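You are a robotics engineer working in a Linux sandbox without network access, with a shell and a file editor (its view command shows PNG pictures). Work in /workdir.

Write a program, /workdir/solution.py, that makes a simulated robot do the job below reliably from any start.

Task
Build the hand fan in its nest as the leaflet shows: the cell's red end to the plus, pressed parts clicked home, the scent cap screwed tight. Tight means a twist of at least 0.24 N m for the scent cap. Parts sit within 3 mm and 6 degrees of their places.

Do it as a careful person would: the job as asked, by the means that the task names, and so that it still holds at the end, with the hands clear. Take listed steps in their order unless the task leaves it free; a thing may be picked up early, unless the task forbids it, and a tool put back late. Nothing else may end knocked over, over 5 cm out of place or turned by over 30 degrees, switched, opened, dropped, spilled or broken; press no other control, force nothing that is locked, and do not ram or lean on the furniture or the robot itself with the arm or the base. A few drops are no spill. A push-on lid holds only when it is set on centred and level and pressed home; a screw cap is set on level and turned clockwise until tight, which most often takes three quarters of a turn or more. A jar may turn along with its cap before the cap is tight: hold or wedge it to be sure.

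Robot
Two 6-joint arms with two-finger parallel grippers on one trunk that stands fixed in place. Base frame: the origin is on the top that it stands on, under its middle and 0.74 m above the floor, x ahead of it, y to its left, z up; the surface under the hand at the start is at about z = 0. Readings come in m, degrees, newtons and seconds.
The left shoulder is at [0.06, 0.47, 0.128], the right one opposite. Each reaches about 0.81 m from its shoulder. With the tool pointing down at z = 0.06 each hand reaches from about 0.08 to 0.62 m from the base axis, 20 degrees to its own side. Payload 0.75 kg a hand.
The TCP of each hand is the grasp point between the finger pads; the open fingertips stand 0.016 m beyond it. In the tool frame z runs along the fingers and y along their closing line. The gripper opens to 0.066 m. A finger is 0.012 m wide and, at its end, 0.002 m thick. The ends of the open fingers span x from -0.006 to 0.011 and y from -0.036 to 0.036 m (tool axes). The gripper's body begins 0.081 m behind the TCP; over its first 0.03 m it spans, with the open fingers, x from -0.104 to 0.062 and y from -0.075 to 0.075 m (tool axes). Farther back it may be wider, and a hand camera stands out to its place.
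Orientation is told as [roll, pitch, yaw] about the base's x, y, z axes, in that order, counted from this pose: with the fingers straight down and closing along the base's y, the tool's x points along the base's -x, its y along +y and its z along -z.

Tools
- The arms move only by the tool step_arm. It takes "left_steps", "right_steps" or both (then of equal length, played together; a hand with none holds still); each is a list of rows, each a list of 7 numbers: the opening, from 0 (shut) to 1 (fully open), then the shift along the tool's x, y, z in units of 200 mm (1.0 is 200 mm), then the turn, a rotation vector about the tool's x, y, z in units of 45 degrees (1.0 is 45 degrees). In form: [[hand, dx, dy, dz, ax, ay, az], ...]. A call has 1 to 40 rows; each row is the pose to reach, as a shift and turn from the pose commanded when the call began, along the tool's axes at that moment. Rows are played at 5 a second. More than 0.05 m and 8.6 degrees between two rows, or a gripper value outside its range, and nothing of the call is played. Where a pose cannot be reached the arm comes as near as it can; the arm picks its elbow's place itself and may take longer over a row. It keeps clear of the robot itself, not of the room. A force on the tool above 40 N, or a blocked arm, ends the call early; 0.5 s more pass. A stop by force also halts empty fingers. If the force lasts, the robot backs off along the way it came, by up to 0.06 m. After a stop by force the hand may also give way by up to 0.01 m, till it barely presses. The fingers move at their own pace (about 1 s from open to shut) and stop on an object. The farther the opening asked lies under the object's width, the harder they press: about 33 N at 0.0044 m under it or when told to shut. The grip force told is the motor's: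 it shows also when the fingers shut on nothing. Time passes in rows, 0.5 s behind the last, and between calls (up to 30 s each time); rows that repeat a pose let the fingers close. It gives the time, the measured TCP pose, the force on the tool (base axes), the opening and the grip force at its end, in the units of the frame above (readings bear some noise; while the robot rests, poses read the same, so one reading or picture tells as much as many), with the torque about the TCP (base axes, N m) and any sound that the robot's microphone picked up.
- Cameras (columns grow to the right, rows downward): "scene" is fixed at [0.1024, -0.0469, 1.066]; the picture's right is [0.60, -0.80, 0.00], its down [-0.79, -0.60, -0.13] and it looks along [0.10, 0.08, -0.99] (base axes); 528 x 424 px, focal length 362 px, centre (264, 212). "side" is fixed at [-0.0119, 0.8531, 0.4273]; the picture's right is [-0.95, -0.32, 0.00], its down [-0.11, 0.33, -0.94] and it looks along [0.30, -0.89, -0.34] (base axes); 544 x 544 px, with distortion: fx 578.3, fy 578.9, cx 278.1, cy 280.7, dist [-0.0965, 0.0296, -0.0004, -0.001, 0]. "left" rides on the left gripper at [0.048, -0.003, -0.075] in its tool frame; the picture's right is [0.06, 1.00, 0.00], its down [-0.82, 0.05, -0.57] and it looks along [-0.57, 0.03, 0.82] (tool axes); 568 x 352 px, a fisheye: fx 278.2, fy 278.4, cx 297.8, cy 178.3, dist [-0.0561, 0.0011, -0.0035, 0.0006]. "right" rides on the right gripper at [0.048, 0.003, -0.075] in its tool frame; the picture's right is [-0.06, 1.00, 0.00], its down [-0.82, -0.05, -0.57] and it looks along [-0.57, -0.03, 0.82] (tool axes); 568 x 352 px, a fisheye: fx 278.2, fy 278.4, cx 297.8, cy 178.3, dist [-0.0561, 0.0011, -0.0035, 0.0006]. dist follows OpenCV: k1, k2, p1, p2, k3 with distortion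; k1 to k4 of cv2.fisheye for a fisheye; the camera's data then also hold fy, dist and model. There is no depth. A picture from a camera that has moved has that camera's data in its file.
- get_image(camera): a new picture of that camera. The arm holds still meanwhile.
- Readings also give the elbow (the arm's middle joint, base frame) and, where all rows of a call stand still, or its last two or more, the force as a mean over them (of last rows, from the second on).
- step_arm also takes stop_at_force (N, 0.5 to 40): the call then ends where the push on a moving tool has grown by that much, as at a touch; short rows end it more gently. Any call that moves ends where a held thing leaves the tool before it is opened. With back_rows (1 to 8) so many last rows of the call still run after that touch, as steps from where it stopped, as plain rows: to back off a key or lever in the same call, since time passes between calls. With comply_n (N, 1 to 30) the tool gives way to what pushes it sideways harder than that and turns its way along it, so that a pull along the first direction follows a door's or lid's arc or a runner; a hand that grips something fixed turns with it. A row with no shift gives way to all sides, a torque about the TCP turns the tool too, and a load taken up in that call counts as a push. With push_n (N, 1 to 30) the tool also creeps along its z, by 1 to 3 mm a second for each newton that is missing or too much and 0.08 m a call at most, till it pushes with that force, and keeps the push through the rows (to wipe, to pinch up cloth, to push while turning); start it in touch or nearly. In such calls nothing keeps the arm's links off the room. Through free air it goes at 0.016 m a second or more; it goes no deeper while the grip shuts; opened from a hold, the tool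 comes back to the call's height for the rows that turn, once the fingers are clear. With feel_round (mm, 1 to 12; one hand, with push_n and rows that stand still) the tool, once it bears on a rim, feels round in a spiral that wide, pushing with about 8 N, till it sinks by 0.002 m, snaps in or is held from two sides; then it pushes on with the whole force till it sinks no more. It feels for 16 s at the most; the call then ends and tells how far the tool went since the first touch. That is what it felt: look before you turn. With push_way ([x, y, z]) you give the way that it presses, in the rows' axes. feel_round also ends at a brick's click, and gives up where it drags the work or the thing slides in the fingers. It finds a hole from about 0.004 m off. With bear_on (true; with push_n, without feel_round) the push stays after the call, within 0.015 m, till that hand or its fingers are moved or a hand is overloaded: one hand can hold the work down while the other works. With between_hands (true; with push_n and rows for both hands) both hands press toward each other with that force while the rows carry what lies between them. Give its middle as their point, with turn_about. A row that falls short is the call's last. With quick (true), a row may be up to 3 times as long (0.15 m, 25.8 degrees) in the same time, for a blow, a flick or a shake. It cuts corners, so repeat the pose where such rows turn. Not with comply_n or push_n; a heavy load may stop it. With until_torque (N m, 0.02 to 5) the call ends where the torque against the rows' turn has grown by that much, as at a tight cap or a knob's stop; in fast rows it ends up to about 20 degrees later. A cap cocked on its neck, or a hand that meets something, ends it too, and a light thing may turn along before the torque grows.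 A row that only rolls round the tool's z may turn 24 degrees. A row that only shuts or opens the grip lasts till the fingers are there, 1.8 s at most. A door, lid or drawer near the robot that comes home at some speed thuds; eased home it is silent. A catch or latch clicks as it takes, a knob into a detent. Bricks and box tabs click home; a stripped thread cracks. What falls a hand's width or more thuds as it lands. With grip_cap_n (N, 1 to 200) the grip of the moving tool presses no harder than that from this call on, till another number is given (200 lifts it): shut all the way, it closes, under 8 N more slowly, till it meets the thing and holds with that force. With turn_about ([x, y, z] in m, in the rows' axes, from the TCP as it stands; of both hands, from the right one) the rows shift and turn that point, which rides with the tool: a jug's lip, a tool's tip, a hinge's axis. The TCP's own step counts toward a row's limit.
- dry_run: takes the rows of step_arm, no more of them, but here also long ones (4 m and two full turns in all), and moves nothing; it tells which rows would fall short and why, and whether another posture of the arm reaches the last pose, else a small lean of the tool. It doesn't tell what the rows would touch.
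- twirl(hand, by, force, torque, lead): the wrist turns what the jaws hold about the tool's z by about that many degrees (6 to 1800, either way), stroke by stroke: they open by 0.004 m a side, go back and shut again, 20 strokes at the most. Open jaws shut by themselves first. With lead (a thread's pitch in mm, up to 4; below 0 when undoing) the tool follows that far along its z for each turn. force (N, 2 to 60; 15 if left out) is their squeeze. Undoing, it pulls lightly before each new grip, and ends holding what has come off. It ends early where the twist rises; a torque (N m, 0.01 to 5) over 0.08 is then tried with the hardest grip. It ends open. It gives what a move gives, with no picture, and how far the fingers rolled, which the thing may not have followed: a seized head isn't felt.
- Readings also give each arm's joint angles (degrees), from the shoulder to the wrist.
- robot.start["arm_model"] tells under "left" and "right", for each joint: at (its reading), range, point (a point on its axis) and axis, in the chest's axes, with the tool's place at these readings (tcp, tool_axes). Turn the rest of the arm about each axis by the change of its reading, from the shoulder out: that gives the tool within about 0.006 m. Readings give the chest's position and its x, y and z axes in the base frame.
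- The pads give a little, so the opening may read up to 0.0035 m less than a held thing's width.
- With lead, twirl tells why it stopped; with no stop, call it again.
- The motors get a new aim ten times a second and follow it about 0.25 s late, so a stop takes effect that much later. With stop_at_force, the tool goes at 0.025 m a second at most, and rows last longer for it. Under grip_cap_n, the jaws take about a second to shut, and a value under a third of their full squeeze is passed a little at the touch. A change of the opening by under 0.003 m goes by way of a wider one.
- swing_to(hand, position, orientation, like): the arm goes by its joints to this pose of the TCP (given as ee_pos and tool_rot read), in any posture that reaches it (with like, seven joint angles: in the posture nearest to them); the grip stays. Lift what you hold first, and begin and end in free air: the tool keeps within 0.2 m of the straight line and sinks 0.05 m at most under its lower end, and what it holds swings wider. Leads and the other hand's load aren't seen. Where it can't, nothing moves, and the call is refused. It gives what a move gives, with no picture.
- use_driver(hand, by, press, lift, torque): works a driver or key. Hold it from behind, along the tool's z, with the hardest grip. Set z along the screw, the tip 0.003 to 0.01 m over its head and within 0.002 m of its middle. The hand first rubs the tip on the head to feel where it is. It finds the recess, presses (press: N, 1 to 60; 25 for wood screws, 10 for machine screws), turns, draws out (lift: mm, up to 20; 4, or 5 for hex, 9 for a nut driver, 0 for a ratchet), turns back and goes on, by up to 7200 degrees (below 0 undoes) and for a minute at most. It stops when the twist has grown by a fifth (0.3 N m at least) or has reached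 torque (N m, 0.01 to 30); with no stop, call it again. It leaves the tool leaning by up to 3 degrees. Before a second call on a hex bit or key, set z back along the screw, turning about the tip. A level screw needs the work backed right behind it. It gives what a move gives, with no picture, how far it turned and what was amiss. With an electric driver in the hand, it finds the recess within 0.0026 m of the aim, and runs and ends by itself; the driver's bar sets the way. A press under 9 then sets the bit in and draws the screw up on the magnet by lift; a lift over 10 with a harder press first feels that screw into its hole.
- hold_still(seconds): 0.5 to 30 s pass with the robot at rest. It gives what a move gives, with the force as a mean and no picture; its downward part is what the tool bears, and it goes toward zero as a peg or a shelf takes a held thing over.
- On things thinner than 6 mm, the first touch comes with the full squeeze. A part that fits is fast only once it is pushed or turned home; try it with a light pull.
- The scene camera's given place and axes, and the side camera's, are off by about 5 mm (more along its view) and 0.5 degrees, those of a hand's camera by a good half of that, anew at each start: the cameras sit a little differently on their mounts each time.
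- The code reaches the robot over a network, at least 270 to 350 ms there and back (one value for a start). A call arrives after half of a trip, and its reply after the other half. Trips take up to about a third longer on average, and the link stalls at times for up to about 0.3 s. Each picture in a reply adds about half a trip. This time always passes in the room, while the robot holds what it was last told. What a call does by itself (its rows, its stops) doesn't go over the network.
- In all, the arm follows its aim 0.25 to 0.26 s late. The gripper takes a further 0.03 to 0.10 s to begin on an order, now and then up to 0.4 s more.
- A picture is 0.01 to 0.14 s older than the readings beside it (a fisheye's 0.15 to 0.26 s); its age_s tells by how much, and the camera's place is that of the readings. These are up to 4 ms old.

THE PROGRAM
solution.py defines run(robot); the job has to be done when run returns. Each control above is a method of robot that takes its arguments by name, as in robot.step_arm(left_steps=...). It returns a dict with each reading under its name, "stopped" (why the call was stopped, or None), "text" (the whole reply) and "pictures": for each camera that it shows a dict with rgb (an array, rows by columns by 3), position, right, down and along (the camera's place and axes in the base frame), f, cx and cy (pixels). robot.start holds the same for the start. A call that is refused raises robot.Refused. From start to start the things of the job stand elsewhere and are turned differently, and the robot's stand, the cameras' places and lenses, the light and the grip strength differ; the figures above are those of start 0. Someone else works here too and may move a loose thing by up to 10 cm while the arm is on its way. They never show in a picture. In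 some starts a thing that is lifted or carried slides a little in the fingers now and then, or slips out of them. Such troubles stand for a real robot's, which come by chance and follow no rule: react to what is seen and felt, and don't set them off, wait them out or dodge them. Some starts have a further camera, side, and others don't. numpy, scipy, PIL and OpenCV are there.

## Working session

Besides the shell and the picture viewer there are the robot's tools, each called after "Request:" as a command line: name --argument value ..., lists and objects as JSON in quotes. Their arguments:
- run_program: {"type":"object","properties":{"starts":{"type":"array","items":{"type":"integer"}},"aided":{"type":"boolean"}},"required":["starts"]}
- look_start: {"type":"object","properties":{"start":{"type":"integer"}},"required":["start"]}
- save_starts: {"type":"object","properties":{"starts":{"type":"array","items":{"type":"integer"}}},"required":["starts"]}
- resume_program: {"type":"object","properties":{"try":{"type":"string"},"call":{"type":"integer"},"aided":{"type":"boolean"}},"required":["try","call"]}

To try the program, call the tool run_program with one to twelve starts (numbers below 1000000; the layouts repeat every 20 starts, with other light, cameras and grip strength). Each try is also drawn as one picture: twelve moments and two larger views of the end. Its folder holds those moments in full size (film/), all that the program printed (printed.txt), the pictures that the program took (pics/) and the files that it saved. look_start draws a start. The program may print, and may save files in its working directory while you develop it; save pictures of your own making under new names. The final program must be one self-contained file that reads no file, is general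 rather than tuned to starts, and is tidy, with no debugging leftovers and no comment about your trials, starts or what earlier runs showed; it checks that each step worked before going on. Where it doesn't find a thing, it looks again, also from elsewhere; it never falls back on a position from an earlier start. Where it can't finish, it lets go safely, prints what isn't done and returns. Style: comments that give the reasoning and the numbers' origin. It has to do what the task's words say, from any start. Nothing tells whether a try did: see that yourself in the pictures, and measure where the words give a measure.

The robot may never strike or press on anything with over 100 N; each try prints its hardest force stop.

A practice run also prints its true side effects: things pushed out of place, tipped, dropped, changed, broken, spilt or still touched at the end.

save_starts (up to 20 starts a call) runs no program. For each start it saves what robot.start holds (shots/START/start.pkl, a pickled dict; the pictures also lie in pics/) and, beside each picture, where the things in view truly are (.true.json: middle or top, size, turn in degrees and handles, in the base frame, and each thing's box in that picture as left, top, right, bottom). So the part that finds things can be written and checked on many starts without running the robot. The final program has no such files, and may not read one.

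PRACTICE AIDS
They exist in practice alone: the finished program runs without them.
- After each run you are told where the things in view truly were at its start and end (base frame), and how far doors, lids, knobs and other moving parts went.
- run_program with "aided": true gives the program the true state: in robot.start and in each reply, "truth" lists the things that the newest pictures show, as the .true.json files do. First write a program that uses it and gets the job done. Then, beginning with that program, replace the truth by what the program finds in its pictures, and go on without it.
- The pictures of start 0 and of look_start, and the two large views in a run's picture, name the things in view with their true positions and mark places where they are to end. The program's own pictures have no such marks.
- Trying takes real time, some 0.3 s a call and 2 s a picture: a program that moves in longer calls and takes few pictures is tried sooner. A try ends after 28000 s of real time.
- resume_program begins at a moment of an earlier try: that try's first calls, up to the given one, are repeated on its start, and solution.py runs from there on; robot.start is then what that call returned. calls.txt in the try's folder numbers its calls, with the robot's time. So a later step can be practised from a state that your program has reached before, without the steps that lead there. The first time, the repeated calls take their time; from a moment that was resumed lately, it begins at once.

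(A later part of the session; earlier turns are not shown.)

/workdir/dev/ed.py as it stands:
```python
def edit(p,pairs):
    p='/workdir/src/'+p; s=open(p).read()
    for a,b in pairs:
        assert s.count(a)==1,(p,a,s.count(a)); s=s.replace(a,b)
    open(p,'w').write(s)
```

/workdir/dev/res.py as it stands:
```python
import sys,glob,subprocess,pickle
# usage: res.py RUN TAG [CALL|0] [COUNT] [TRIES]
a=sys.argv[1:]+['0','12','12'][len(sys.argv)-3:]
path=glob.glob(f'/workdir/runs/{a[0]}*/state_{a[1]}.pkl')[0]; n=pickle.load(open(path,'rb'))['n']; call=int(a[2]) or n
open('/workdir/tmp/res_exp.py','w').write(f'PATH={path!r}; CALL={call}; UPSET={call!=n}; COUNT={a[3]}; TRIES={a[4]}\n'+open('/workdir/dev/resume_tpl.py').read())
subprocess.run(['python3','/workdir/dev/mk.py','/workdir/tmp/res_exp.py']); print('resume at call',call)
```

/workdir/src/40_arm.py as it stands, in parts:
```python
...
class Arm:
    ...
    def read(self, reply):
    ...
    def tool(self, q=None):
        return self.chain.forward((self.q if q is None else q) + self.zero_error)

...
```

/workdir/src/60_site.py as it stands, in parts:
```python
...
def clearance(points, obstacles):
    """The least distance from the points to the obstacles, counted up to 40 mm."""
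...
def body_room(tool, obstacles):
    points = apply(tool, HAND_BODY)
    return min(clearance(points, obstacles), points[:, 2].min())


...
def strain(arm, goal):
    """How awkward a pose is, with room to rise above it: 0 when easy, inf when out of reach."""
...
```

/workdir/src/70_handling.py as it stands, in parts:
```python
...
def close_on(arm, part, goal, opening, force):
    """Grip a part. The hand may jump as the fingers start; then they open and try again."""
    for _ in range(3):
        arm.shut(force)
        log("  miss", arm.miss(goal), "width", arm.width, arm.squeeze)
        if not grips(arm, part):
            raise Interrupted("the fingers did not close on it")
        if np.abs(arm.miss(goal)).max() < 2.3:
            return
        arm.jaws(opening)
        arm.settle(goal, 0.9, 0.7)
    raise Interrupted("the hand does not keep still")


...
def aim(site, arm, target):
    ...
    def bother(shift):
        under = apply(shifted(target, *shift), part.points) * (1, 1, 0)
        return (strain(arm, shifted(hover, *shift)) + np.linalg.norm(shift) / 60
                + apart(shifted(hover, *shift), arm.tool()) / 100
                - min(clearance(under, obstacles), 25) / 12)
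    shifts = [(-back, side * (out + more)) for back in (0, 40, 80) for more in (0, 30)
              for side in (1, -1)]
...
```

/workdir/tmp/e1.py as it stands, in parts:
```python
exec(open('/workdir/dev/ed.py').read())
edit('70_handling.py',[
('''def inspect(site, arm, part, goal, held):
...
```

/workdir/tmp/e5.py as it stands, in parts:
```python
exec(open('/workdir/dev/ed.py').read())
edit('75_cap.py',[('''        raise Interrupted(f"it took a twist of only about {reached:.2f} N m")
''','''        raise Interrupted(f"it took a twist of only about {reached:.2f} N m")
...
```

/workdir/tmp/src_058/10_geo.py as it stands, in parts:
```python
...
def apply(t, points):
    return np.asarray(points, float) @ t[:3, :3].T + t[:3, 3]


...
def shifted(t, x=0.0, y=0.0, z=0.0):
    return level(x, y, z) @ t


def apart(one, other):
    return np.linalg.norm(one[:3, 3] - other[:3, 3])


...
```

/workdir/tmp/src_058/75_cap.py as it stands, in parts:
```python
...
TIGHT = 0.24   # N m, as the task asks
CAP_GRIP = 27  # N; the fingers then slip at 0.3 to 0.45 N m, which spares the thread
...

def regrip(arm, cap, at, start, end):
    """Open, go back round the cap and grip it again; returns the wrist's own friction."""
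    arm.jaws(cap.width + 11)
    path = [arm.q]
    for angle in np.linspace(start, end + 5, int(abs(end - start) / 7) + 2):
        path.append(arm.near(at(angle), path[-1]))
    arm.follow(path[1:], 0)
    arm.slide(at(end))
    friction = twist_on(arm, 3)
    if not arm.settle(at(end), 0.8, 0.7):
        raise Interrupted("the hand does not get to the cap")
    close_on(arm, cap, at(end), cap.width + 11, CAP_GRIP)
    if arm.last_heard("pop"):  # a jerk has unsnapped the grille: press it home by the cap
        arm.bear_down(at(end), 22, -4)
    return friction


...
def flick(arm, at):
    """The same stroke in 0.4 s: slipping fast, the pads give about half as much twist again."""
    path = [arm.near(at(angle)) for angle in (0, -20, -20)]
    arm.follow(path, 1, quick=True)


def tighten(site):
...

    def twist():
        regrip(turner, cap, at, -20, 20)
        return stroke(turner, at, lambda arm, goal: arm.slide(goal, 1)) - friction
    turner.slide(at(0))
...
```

```bash
cd /workdir; python3 - <<'EOF'
exec(open('/workdir/dev/ed.py').read())
edit('70_handling.py',[
("""        under = apply(shifted(target, *shift), part.points) * (1, 1, 0)
        return (strain(arm, shifted(hover, *shift)) + np.linalg.norm(shift) / 60
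                + apart(shifted(hover, *shift), arm.tool()) / 100
                - min(clearance(under, obstacles), 25) / 12)
""","""        tool, under = shifted(hover, *shift), apply(shifted(target, *shift), part.points)
        return (strain(arm, tool) + np.linalg.norm(shift) / 60 + apart(tool, arm.tool()) / 100
                - min(clearance(under * (1, 1, 0), obstacles), 25) / 12
                - min(body_room(tool, site.fixtures), 30) / 2)
""")])
edit('75_cap.py',[
("def regrip(arm, cap, at, start, end):","def regrip(arm, cap, at, start, end, grip=CAP_GRIP):"),
("cap.width + 11, CAP_GRIP)","cap.width + 11, grip)"),
("""    def twist():
        regrip(turner, cap, at, -20, 20)
""","""    def twist(grip=CAP_GRIP):
        regrip(turner, cap, at, -20, 20, grip)
"""),
("""    for _ in range(3):
        if reached > TIGHT + 0.06:  # by twice the error of the reading
            break
        regrip(turner, cap, at, -20, 20)
        flick(turner, at)
        reached = max(reached, twist())
""","""    for grip in (33, 40, 50):  # the pads' friction varies: squeeze harder till the twist is there
        if reached > TIGHT + 0.06:  # by twice the error of the reading
            break
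        regrip(turner, cap, at, -20, 20, grip)
        flick(turner, at)
        reached = max(reached, twist(grip))
""")])
EOF
for s in 144 145 146 147 148 149 150 152 153 154 155; do echo -n "$s: "; sed -n '/## tighten/,$p' runs/064_start$s/notes.txt | awk '/miss/{w=$NF} /stroke/{printf "%s/%s@%s ", $(NF-2),$(NF-1),w} END{print ""}'; done; python3 dev/res.py 064_start148 done10
```

```text
144: 0.32/0.07@24.6 
145: 0.29/0.04@25.8 0.29/0.04@23.9 0.29/0.04@25.0 0.29/0.04@24.3 
146: 0.06/['pop',@24.3 0.06/['pop',@23.7 0.06/['pop',@24.9 0.06/['pop',@24.9 0.06/['pop',@24.8 0.06/['pop',@25.5 
147: 0.31/0.03@23.2 
148: 0.24/0.05@24.6 0.24/0.05@25.2 0.24/0.05@25.1 0.24/0.05@25.3 0.23/0.05@25.5 0.25/0.05@25.3 0.26/0.05@25.0 0.26/0.05@25.2 
149: 0.28/0.05@27.9 0.28/0.05@27.4 0.28/0.05@27.7 0.28/0.05@27.8 
150: 0.26/0.03@24.8 0.27/0.03@24.8 0.27/0.03@24.1 0.27/0.03@24.5 
152: 0.31/0.02@23.8 
153: 0.05/['pop',@25.6 0.05/['pop',@24.3 0.05/['pop',@24.5 0.05/['pop',@24.5 0.05/['pop',@25.7 0.05/['pop',@25.1 0.05/['pop',@24.6 0.05/['pop',@25.8 
154: 0.30/0.05@24.7 0.30/0.05@25.0 0.30/0.05@24.4 0.30/0.05@25.2 
155: 0.29/0.02@25.9 0.29/0.02@26.6 0.30/0.02@26.1 
resume at call 874
```

```bash
cd /workdir; grep -il "crack" runs/*/notes.txt runs/*/printed.txt; grep -h "stroke" runs/0[3-5]*/notes.txt | grep -o " 0\.[0-9][0-9] " | sort | uniq -c | awk '$2>0.2{printf "%s:%s ",$2,$1}'; echo; sed -n '/## tighten/,$p' runs/064_start146/notes.txt | grep -v miss | cut -c1-100; grep -B6 "heard: pop" runs/064_start146/notes.txt runs/064_start153/notes.txt | cut -c1-150
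```

```text
0.22:1 0.23:4 0.24:4 0.25:4 0.26:5 0.27:14 0.28:19 0.29:20 0.30:7 0.31:10 0.32:2 0.33:7 0.34:3 0.35:1 0.37:2 0.39:2 0.42:2 
## tighten left [450.  90.]
  v173 l work sup 0.63 n 789 [-0.26 -1.3   2.06 -0.19 -0.33  0.24]
  v174 r work sup 0.67 n 490 [-0.51 -0.56  1.92 -0.01 -0.07  0.25]
  helper [0.82 0.89 0.67] [-1.6 -2.7 27. ]
  stroke 0.06 0.06 ['pop', 'snap'] 
  stroke 0.09 0.06 ['pop', 'snap'] 
  stroke 0.21 0.06 ['pop', 'snap'] 
  stroke after flick 0.28 0.06 ['pop', 'snap'] 
  stroke after flick 0.28 0.06 ['pop', 'snap'] 
  stroke after flick 0.28 0.06 ['pop', 'snap'] 
  end 
== checkpoint done11 call 1242
cpu 66.304135871
runs/064_start146/notes.txt-    turn 27 -60 0.14 0.07 [ 0.02  0.29 -0.04] 28.6 []
runs/064_start146/notes.txt-  miss [-0.09 -0.33  0.21] width 28.6 24.6
runs/064_start146/notes.txt-    turn 28 45 0.14 0.13 [ 0.2   0.13 -0.43] 28.7 []
runs/064_start146/notes.txt-    turn 29 30 0.08 0.13 [-0.01  0.04 -0.23] 28.6 []
runs/064_start146/notes.txt-    turn 30 15 0.14 0.13 [-0.31  0.59 -0.2 ] 28.9 []
runs/064_start146/notes.txt-    turn 31 0 0.08 0.13 [-0.32  0.62 -0.39] 28.7 []
runs/064_start146/notes.txt:   [1015] step_arm None ['heard: pop']
--
runs/064_start153/notes.txt-    turn 2 -45 0.06 inf [ 0.01 -0.12  2.16] 28.6 []
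runs/064_start153/notes.txt-    turn 3 -60 0.09 inf [ 0.69 -0.92  2.23] 28.6 []
runs/064_start153/notes.txt-  miss [-0.34  0.39  0.9 ] width 28.7 25.2
runs/064_start153/notes.txt-    turn 4 30 0.12 0.08 [ 0.15 -0.06 -0.77] 28.7 []
runs/064_start153/notes.txt-    turn 5 15 0.11 0.08 [-0.11  0.32 -0.86] 28.7 []
runs/064_start153/notes.txt-    turn 6 0 0.18 0.08 [-0.14  0.38 -0.73] 28.7 []
runs/064_start153/notes.txt:   [846] step_arm None ['heard: pop']
```

Request:
resume_program --try "064_start148" --call 874 --aided true

```text
start 148: the program ran to its end; ended at 1335 s after 116 calls; force stops 0; side effects: none; picture: runs/065_start148/film.png
truly, at the start (base frame, m): front shell middle [0.229, 0.051, 0.017], turned -66.0 degrees; power key middle [0.314, 0.157, 0.006], turned 55.0 degrees; speed board middle [0.38, 0.188, 0.014], turned -86.0 degrees; scent pad middle [0.249, -0.238, 0.005], turned -33.0 degrees; motor middle [0.354, 0.087, 0.014], turned -84.0 degrees; five-blade impeller middle [0.229, 0.184, 0.008], turned 97.0 degrees; short cell middle [0.422, 0.04, 0.009], turned -137.0 degrees; handle cover middle [0.275, -0.331, 0.01], turned 49.0 degrees; speed wheel middle [0.229, -0.155, 0.006], turned -53.0 degrees; back grille middle [0.518, -0.376, 0.015], turned 120.0 degrees; scent cap middle [0.154, -0.105, 0.007], turned -164.0 degrees; short cell rest middle [0.32, -0.175, 0.004], turned 0.0 degrees; hand fan leaflet middle [0.589, -0.06, 0.133], turned -90.0 degrees; three-blade propeller middle [0.384, -0.469, 0.01], turned -70.0 degrees
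truly, at the end (base frame, m): front shell middle [0.347, -0.06, 0.027], turned -89.0 degrees; power key middle [0.344, -0.06, 0.028], turned 34.0 degrees; speed board middle [0.343, -0.06, 0.049], turned -89.0 degrees; scent pad middle [0.4, -0.059, 0.068], turned -92.0 degrees; motor middle [0.4, -0.059, 0.03], turned -83.0 degrees; five-blade impeller middle [0.4, -0.06, 0.042], turned 59.0 degrees; short cell middle [0.294, -0.06, 0.037], turned -90.0 degrees; handle cover middle [0.311, -0.06, 0.045], turned -89.0 degrees; speed wheel middle [0.343, -0.06, 0.061], turned -54.0 degrees; back grille middle [0.4, -0.059, 0.053], turned 47.0 degrees; scent cap middle [0.4, -0.059, 0.07], turned 121.0 degrees; speed knob middle [0.28, -0.5, 0.007], turned -90.0 degrees; three-blade propeller middle [0.384, -0.469, 0.01], turned -70.0 degrees; battery lid middle [0.275, -0.585, 0.009], turned -88.0 degrees; long cell middle [0.255, -0.695, 0.013], turned -90.0 degrees; long cell middle [0.295, -0.695, 0.013], turned -90.0 degrees
The scent cap has taken a twist of 0.30 N m.
left: []
```

```bash
cd /workdir; grep -v "merit\|found\|mark" $(ls -d runs/* | tail -1)/notes.txt | cut -c1-200 | head -70
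```

```text
## tighten right [280. -90.]
  v0 r work sup 0.64 n 804 [-0.41  0.32  1.57  0.15 -0.11 -0.5 ]
  v1 l work sup 0.67 n 449 [-1.8  -1.23  1.31 -0.14  0.07 -0.52]
  helper [ 0.43 -1.05  0.33] [-1.7  0.1 21.2]
  miss [-0.32 -0.3   0.04] width 29.0 25.5
  stroke 0.23 0.06 [] ['grille [399 -60  53] y60 t0', 'nt cap [399 -60  70] y145 t0']
  miss [-0.81  0.47  0.65] width 28.8 32.1
  miss [-0.45  0.03 -0.16] width 28.5 32.4
  stroke after flick 0.29 0.06 [] ['grille [399 -60  53] y53 t0', 'nt cap [399 -59  70] y131 t0']
  miss [-0.42 -0.21  0.44] width 28.7 31.9
  miss [-1.15  0.59  0.02] width 28.6 32.0
  stroke after flick 0.30 0.06 [] ['grille [400 -58  54] y47 t2', 'nt cap [400 -57  71] y121 t2']
  end ['grille [400 -59  53] y47 t0', 'nt cap [400 -59  70] y121 t0']
== checkpoint done11 call 989
cpu 1.3433612
```

```bash
cd /workdir; grep -B2 -A9 "heard: pop" runs/064_start146/notes.txt | cut -c1-150;  grep -B2 -A9 "heard: pop" runs/064_start153/notes.txt | cut -c1-150; grep -c "heard: pop" runs/05[4-8]*/notes.txt runs/064*/notes.txt| grep -v ":0"; grep "## scent cap" runs/064*/notes.txt | grep True; grep "turn " runs/064_start146/notes.txt | tail -8
```

```text
    turn 30 15 0.14 0.13 [-0.31  0.59 -0.2 ] 28.9 []
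    turn 31 0 0.08 0.13 [-0.32  0.62 -0.39] 28.7 []
   [1015] step_arm None ['heard: pop']
    turn 32 -15 0.16 0.13 [-0.06  0.22 -0.17] 28.7 ['pop']
    turn 33 -30 0.12 0.13 [-0.01  0.11 -0.07] 28.7 ['pop']
    turn 34 -45 0.12 0.13 [ 0.02 -0.06 -0.03] 28.7 ['pop']
    turn 35 -60 0.14 0.13 [-0.1  -0.    0.01] 28.7 ['pop']
  miss [ 0.23  0.25 -1.8 ] width 28.8 25.9
   [1047] step_arm None ['heard: snap']
    turn 36 45 0.20 0.09 [ 0.12  0.08 -5.03] 28.400000000000002 ['pop', 'snap']
    turn 37 30 0.21 0.09 [-0.04  0.24 -5.02] 28.400000000000002 ['pop', 'snap']
    turn 38 15 0.20 0.09 [-0.09  0.25 -5.18] 28.5 ['pop', 'snap']
    turn 5 15 0.11 0.08 [-0.11  0.32 -0.86] 28.7 []
    turn 6 0 0.18 0.08 [-0.14  0.38 -0.73] 28.7 []
   [846] step_arm None ['heard: pop']
    turn 7 -15 0.12 0.08 [ 0.22 -0.16 -0.51] 28.7 ['pop']
    turn 8 -30 0.16 0.08 [ 0.22 -0.29 -0.34] 28.7 ['pop']
    turn 9 -45 0.12 0.08 [ 0.08 -0.43  0.27] 28.7 ['pop']
    turn 10 -60 0.13 0.08 [ 0.15 -0.55  0.44] 28.7 ['pop']
  miss [ 0.71 -0.78  0.34] width 28.9 26.3
    turn 11 30 0.09 0.05 [ 0.35  0.26 -4.58] 29.0 ['pop']
    turn 12 15 0.10 0.05 [-0.16  0.99 -4.77] 29.0 ['pop']
    turn 13 0 0.08 0.05 [ 0.59  0.94 -4.36] 29.0 ['pop']
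    turn 14 -15 0.05 0.05 [ 0.17  0.49 -4.11] 29.0 ['pop']
runs/054_start101/notes.txt:1
runs/054_start107/notes.txt:1
runs/054_start108/notes.txt:1
runs/054_start111/notes.txt:1
runs/056_start118/notes.txt:1
runs/058_start136/notes.txt:1
runs/064_start146/notes.txt:1
runs/064_start153/notes.txt:1
runs/064_start144/notes.txt:## scent cap right True lean 10 [448.09 -65.94  67.1 ]
runs/064_start145/notes.txt:## scent cap right True lean 10 [400.33 -13.02  67.1 ]
runs/064_start146/notes.txt:## scent cap left True lean 10 [395.48  97.99  67.1 ]
runs/064_start147/notes.txt:## scent cap left True lean 10 [403.55  41.3   67.1 ]
runs/064_start148/notes.txt:## scent cap right True lean 10 [398.88 -60.    67.1 ]
runs/064_start149/notes.txt:## scent cap right True lean 10 [301.16 -60.93  67.1 ]
runs/064_start150/notes.txt:## scent cap left True lean 10 [400.11  37.66  67.1 ]
runs/064_start152/notes.txt:## scent cap right True lean 0 [351.24 -61.6   67.1 ]
runs/064_start153/notes.txt:## scent cap left True lean 20 [452.35  39.94  67.1 ]
runs/064_start154/notes.txt:## scent cap left True lean 20 [394.52  45.48  67.1 ]
runs/064_start155/notes.txt:## scent cap right True lean 0 [349.32 -63.6   67.1 ]
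    turn 33 -30 0.12 0.13 [-0.01  0.11 -0.07] 28.7 ['pop']
    turn 34 -45 0.12 0.13 [ 0.02 -0.06 -0.03] 28.7 ['pop']
    turn 35 -60 0.14 0.13 [-0.1  -0.    0.01] 28.7 ['pop']
    turn 36 45 0.20 0.09 [ 0.12  0.08 -5.03] 28.400000000000002 ['pop', 'snap']
    turn 37 30 0.21 0.09 [-0.04  0.24 -5.02] 28.400000000000002 ['pop', 'snap']
    turn 38 15 0.20 0.09 [-0.09  0.25 -5.18] 28.5 ['pop', 'snap']
    turn 39 0 0.21 0.09 [-0.22  0.52 -5.11] 28.400000000000002 ['pop', 'snap']
    turn 40 -15 0.21 0.09 [-0.81  0.85 -3.77] 28.5 ['pop', 'snap']
```

```bash
cd /workdir; ls; wc -l src/*; cat src/75_cap.py
```

```text
dev
pics
runs
shots
solution.py
src
start0
tmp
    10 src/00_doc.txt
    98 src/10_geo.py
   140 src/20_shape.py
   117 src/25_parts.py
    96 src/27_catalogue.py
   162 src/30_vision.py
   294 src/40_arm.py
    96 src/50_hand.py
   251 src/60_site.py
   219 src/65_survey.py
   132 src/67_stray.py
   475 src/70_handling.py
   172 src/75_cap.py
    91 src/80_job.py
  2353 total


# --------------------------------------------------------------------------------------
# The scent cap.
# --------------------------------------------------------------------------------------

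TIGHT = 0.24   # N m, as the task asks
CAP_GRIP = 27  # N; the fingers then slip at 0.3 to 0.45 N m, which spares the thread


def twist_on(arm, count=1):
    """N m about the vertical against a clockwise turn, from the wrist's last motor alone."""
    axis, readings = arm.tool()[:3, 2], [arm.torque]
    for _ in range(count - 1):
        arm.rest()
        readings.append(arm.torque)
    return np.mean(readings, 0) @ axis / axis[2]


def regrip(arm, cap, at, start, end, grip=CAP_GRIP):
    """Open, go back round the cap and grip it again; returns the wrist's own friction."""
    arm.jaws(cap.width + 11)
    path = [arm.q]
    for angle in np.linspace(start, end + 5, int(abs(end - start) / 7) + 2):
        path.append(arm.near(at(angle), path[-1]))
    arm.follow(path[1:], 0)
    arm.slide(at(end))
    friction = twist_on(arm, 3)
    if not arm.settle(at(end), 0.8, 0.7):
        raise Interrupted("the hand does not get to the cap")
    close_on(arm, cap, at(end), cap.width + 11, grip)
    if arm.last_heard("pop"):  # a jerk has unsnapped the grille: press it home by the cap
        arm.bear_down(at(end), 22, -4)
    return friction


def turn_cap(arm, goal, force=3):
    """Turn at whatever height the cap has come to, bearing down: a pull would unsnap the grille."""
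    arm.slide(shifted(goal, z=np.clip(-arm.miss(goal)[2] - 0.3, -2.5, 4)), force)


def run_down(site, arm, goal, held):
    """Turn the cap that has been set on, stroke by stroke, until it binds."""
    cap, obstacles = site.parts[-1], site.obstacles()

    def at(angle):
        return shifted(goal @ held, z=1.5) @ level(yaw=angle * DEG) @ inverse(held)

    def is_free(angle):
        return strain(arm, at(angle)) < 6 and body_room(at(angle), obstacles) > 15
    low, high = (15 * way * len(list(itertools.takewhile(is_free, way * np.arange(15, 61, 15))))
                 for way in (-1, 1))
    angle, friction, binding = 0, np.inf, 0
    for _ in range(900 // 15):  # the thread is two turns long
        if angle <= low:
            angle, friction = high, regrip(arm, cap, at, angle, high)
        angle -= 15
        turn_cap(arm, at(angle))
        binding = binding + 1 if twist_on(arm) - friction > 0.11 else 0
        log("    turn", _, angle, "%.2f %.2f" % (twist_on(arm), friction), -arm.miss(at(angle)), arm.width, arm.clicks)
        if binding == 4:  # from the first binding to the thread's end it is about 30 degrees
            break


def brace_pose(work, yaw, roll):
    """Shut fingers, leaning far over, with their tips on the near side of the grille.

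    They bear 9 mm inside the edge of the shell's foot, so that they cannot tip it.
    """
    rotation = pointing(yaw, 55 * DEG) @ rotation_of([0, 0, roll])
    rim = apply(work, (0, 0, 44)) - apply(level(yaw=yaw), (26, 0, 0))
    return pose(rotation, rim - rotation @ FINGERTIP)


def face_to_face(site, cap):
    """(turner, its grasp, helper, its yaw and roll) for two hands that lean in from opposite sides.

    At leans of 25 and 55 degrees the hands stay 29 mm apart through a stroke of 40 degrees.
    """
    work, obstacles, choices = site.work_place(), site.obstacles(), []
    for turner, helper in (site.arms, site.arms[::-1]):
        for yaw, roll in itertools.product(np.radians(range(0, 360, 10)), (90 * DEG, -90 * DEG)):
            brace = brace_pose(work, yaw + np.pi, roll)
            cost = strain(helper, brace)
            if cost == np.inf:
                continue
            grasp = cap.grasp(yaw - yaw_of(work), 25 * DEG)
            ends = [work @ cap.seat @ level(yaw=turn * DEG) @ grasp for turn in (-20, 20)]
            room = min(body_room(tool, obstacles) for tool in ends + [brace])
            cost += max(strain(turner, end) for end in ends) + (max(0, 30 - room) / 10) ** 2
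            cost += (25 * DEG / helper.posture(brace)[4]) ** 2  # a straight wrist is singular
            if room > 10:
                choices.append((cost, turner, grasp, helper, yaw + np.pi, roll))
    if not choices or min(choice[0] for choice in choices) == np.inf:
        raise Interrupted("the two hands cannot both get at the cap")
    return min(choices, key=lambda choice: choice[0])[1:]


def hold_grille(site, helper, yaw, roll):
    """Bring the shut fingers down on the grille's rim; returns the pose that they came from."""
    helper.opening = 0.0
    away = shifted(brace_pose(site.work_place(), yaw, roll) @ level(z=-60), z=10)
    travel(site, helper, away)
    brace = brace_pose(see_work(site, look(helper)), yaw, roll)
    helper.slide(shifted(brace, z=6))
    helper.settle(shifted(brace, z=6), 1, 1)
    if abs(helper.bear_down(brace, 18, -6)) > 5:
        raise Interrupted("the other hand does not find the grille's rim")
    log("  helper", -helper.miss(brace), helper.force)
    return away


def stroke(arm, at, move):
    """Turn the hand clockwise through 40 degrees; the mean twist over the last 30 of them."""
    twists = []
    for angle in range(15, -21, -5):
        move(arm, at(angle))
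        twists.append(twist_on(arm))
    return np.mean(twists[1:])


def flick(arm, at):
    """The same stroke in 0.4 s: slipping fast, the pads give about half as much twist again."""
    path = [arm.near(at(angle)) for angle in (0, -20, -20)]
    arm.follow(path, 1, quick=True)


def tighten(site):
    """The grille turns in the shell at about the twist asked for, so the other hand holds it."""
    cap = site.parts[-1]
    turner, grasp, helper, yaw, roll = face_to_face(site, cap)
    log("## tighten", turner.side, np.degrees([yaw, roll]))
    park(site, helper)
    turner.opening = cap.width + 11
    travel(site, turner, shifted(site.work_place() @ cap.seat @ grasp, z=22))
    place = see_work(site, look(turner)) @ cap.seat

    def at(angle):
        return place @ level(yaw=angle * DEG) @ grasp

    def twist(grip=CAP_GRIP):
        regrip(turner, cap, at, -20, 20, grip)
        return stroke(turner, at, lambda arm, goal: arm.slide(goal, 1)) - friction
    turner.slide(at(0))
    turner.slide(at(20))
    friction = stroke(turner, at, Arm.slide)  # with open fingers, the twist read is the wrist's own
    away = hold_grille(site, helper, yaw, roll)
    for _ in range(22):  # enough for the whole thread
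        reached = twist()
        log("  stroke", "%.2f %.2f" % (reached, friction), turner.clicks, truth(turner))
        if reached > 0.18:  # it binds
            break
    for grip in (33, 40, 50):  # the pads' friction varies: squeeze harder till the twist is there
        if reached > TIGHT + 0.06:  # by twice the error of the reading
            break
        regrip(turner, cap, at, -20, 20, grip)
        flick(turner, at)
        reached = max(reached, twist(grip))
        log("  stroke after flick", "%.2f %.2f" % (reached, friction), turner.clicks, truth(turner))
    turner.slide(at(-18), 1)  # unwind the wrist
    turner.jaws(cap.width + 11)
    helper.slide(shifted(helper.tool(), z=10), 0)
    helper.slide(away)
    park(site, helper)
    turner.slide(shifted(turner.tool(), z=25), 0)
    log("  end", truth(turner))
    if turner.last_heard("pop"):
        raise Interrupted("the grille has come loose")
    if reached < TIGHT:
        raise Interrupted(f"it took a twist of only about {reached:.2f} N m")
    print(f"The scent cap has taken a twist of {reached:.2f} N m.")
    return True
```

```bash
cd /workdir; cat src/00_doc.txt src/80_job.py; cat dev/final.py
```

```text
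"""Builds the hand fan in its nest, in the leaflet's order.

The hand cameras map the bench, and each part is measured by fitting a model of its edges to the
pictures. The motors' readings are some millimetres and degrees off, but a part in the fingers and
its seat are seen by the same camera in nearly the same posture, so that error cancels. Every step
is checked by sight, by the fingers' width or by the click; a step that fails is taken up again
after a fresh look at the bench.

Lengths are in mm, angles in radians, forces in N and twists in N m unless said otherwise.
"""


# --------------------------------------------------------------------------------------
# The job.
# --------------------------------------------------------------------------------------

def recover(site):
    """After a mishap: both hands empty, in free air, and in step with the robot again."""
    site.in_doubt = True
    for arm in site.arms:
        arm.rest()
        if arm.load is not None and not grips(arm, arm.load[0]):
            part, held = arm.load
            part.missed, arm.load = arm.tool() @ held, None
        if arm.load is None and arm.opening == 0 and arm.width > 2:
            arm.jaws(arm.width + 7)
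        if apply(arm.tool(), FINGERTIP)[2] < 90:
            arm.slide(shifted(arm.tool(), z=30), 0)
        if not arm.in_step:
            arm.swing(arm.near(shifted(arm.tool(), z=10)))
        if arm.load is not None:
            put_back(site, arm)
    site.upset = False


def persist(site, name, step, tries):
    """Call `step` until it returns True, and recover from whatever interrupts it."""
    for _ in range(tries):
        try:
            if site.upset:
                recover(site)
            if step(site):
                return True
        except (Interrupted, np.linalg.LinAlgError) as why:
            site.upset = True
            print(f"{name}: {why}")
            log("!!", name, why, truth(site.arms[0]), truth(site.arms[1]), trace(8 * ("get to" in str(why)) or 1))
    return False


def advance(site, part):
    """Take a part one move nearer to its seat; tells whether it is there."""
    if site.in_work is not part:
        site.in_work = part
        site.clicks.clear()
    if part.fitted or site.is_fast(part):
        part.place, part.fitted = None, True
        return True
    if part.place is None or site.in_doubt:
        seek(site, part)
    last, seat = part.missed if part.place is None else part.place, site.work_place() @ part.seat
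    if last is not None and apart(last, seat) < part.entry + 5 and not part.inspected:
        revisit(site, part)
    else:
        part.inspected = False
        carry(site, part)
    return part.fitted


def carry(site, part):
    """Bring a part into its seat, or first to a better place on the bench."""
    if part.place is None:
        raise Interrupted("it is not to be seen")
    arm, grasp, target, final = plan(site, part)
    watch(site)
    log("##", part.name, arm.side, final, "lean", round(tilt_of(grasp @ pose(DOWN)) / DEG), target[:3, 3])
    park(site, site.other(arm))
    pick(site, arm, part, grasp)
    if part.round:  # whichever way it has turned out to lie, the hand is to arrive as planned
        target = target @ level(yaw=yaw_of(grasp @ arm.load[1]))
    (seat_part if final else put_down)(site, arm, target)


def withdraw(site):
    for arm in site.arms:
        park(site, arm)
    return True


def run(robot):
    site = Site(robot)
    steps = [("finding the nest", set_up, 3)]
    steps += [(f"fitting the {part.name}", partial(advance, part=part), 12) for part in site.parts]
    steps += [("tightening the scent cap", tighten, 3)]
    while steps and persist(site, *steps[0]):
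        steps.pop(0)
        checkpoint(site, "done%d" % (11 - len(steps)))
    site.faults += [name for name, _, _ in steps]
    if not persist(site, "clearing the hands", withdraw, 4):
        site.faults.append("clearing the hands")
    print("Not done: " + ", ".join(site.faults) if site.faults else "The fan is built.")
import glob,re,subprocess,sys
s=open('/workdir/src/00_doc.txt').read()+''.join(open(f).read() for f in sorted(glob.glob('/workdir/src/[1-8]*.py')))
s=''.join(l for l in s.splitlines(True) if not re.match(r'\s*(log|note|checkpoint|watch|trace)\(',l))
out=sys.argv[1] if sys.argv[1:] else '/workdir/solution.py'
open(out,'w').write(s.rstrip()+'\n'); compile(s,'s','exec')
assert not re.search(r'\b(log|note|checkpoint|watch|trace|truth)\(',re.sub(r'np\.log|def trace|\.trace','',s))
print(len(s.splitlines()),'lines; long:',[i+1 for i,l in enumerate(s.splitlines()) if len(l)>100])
```

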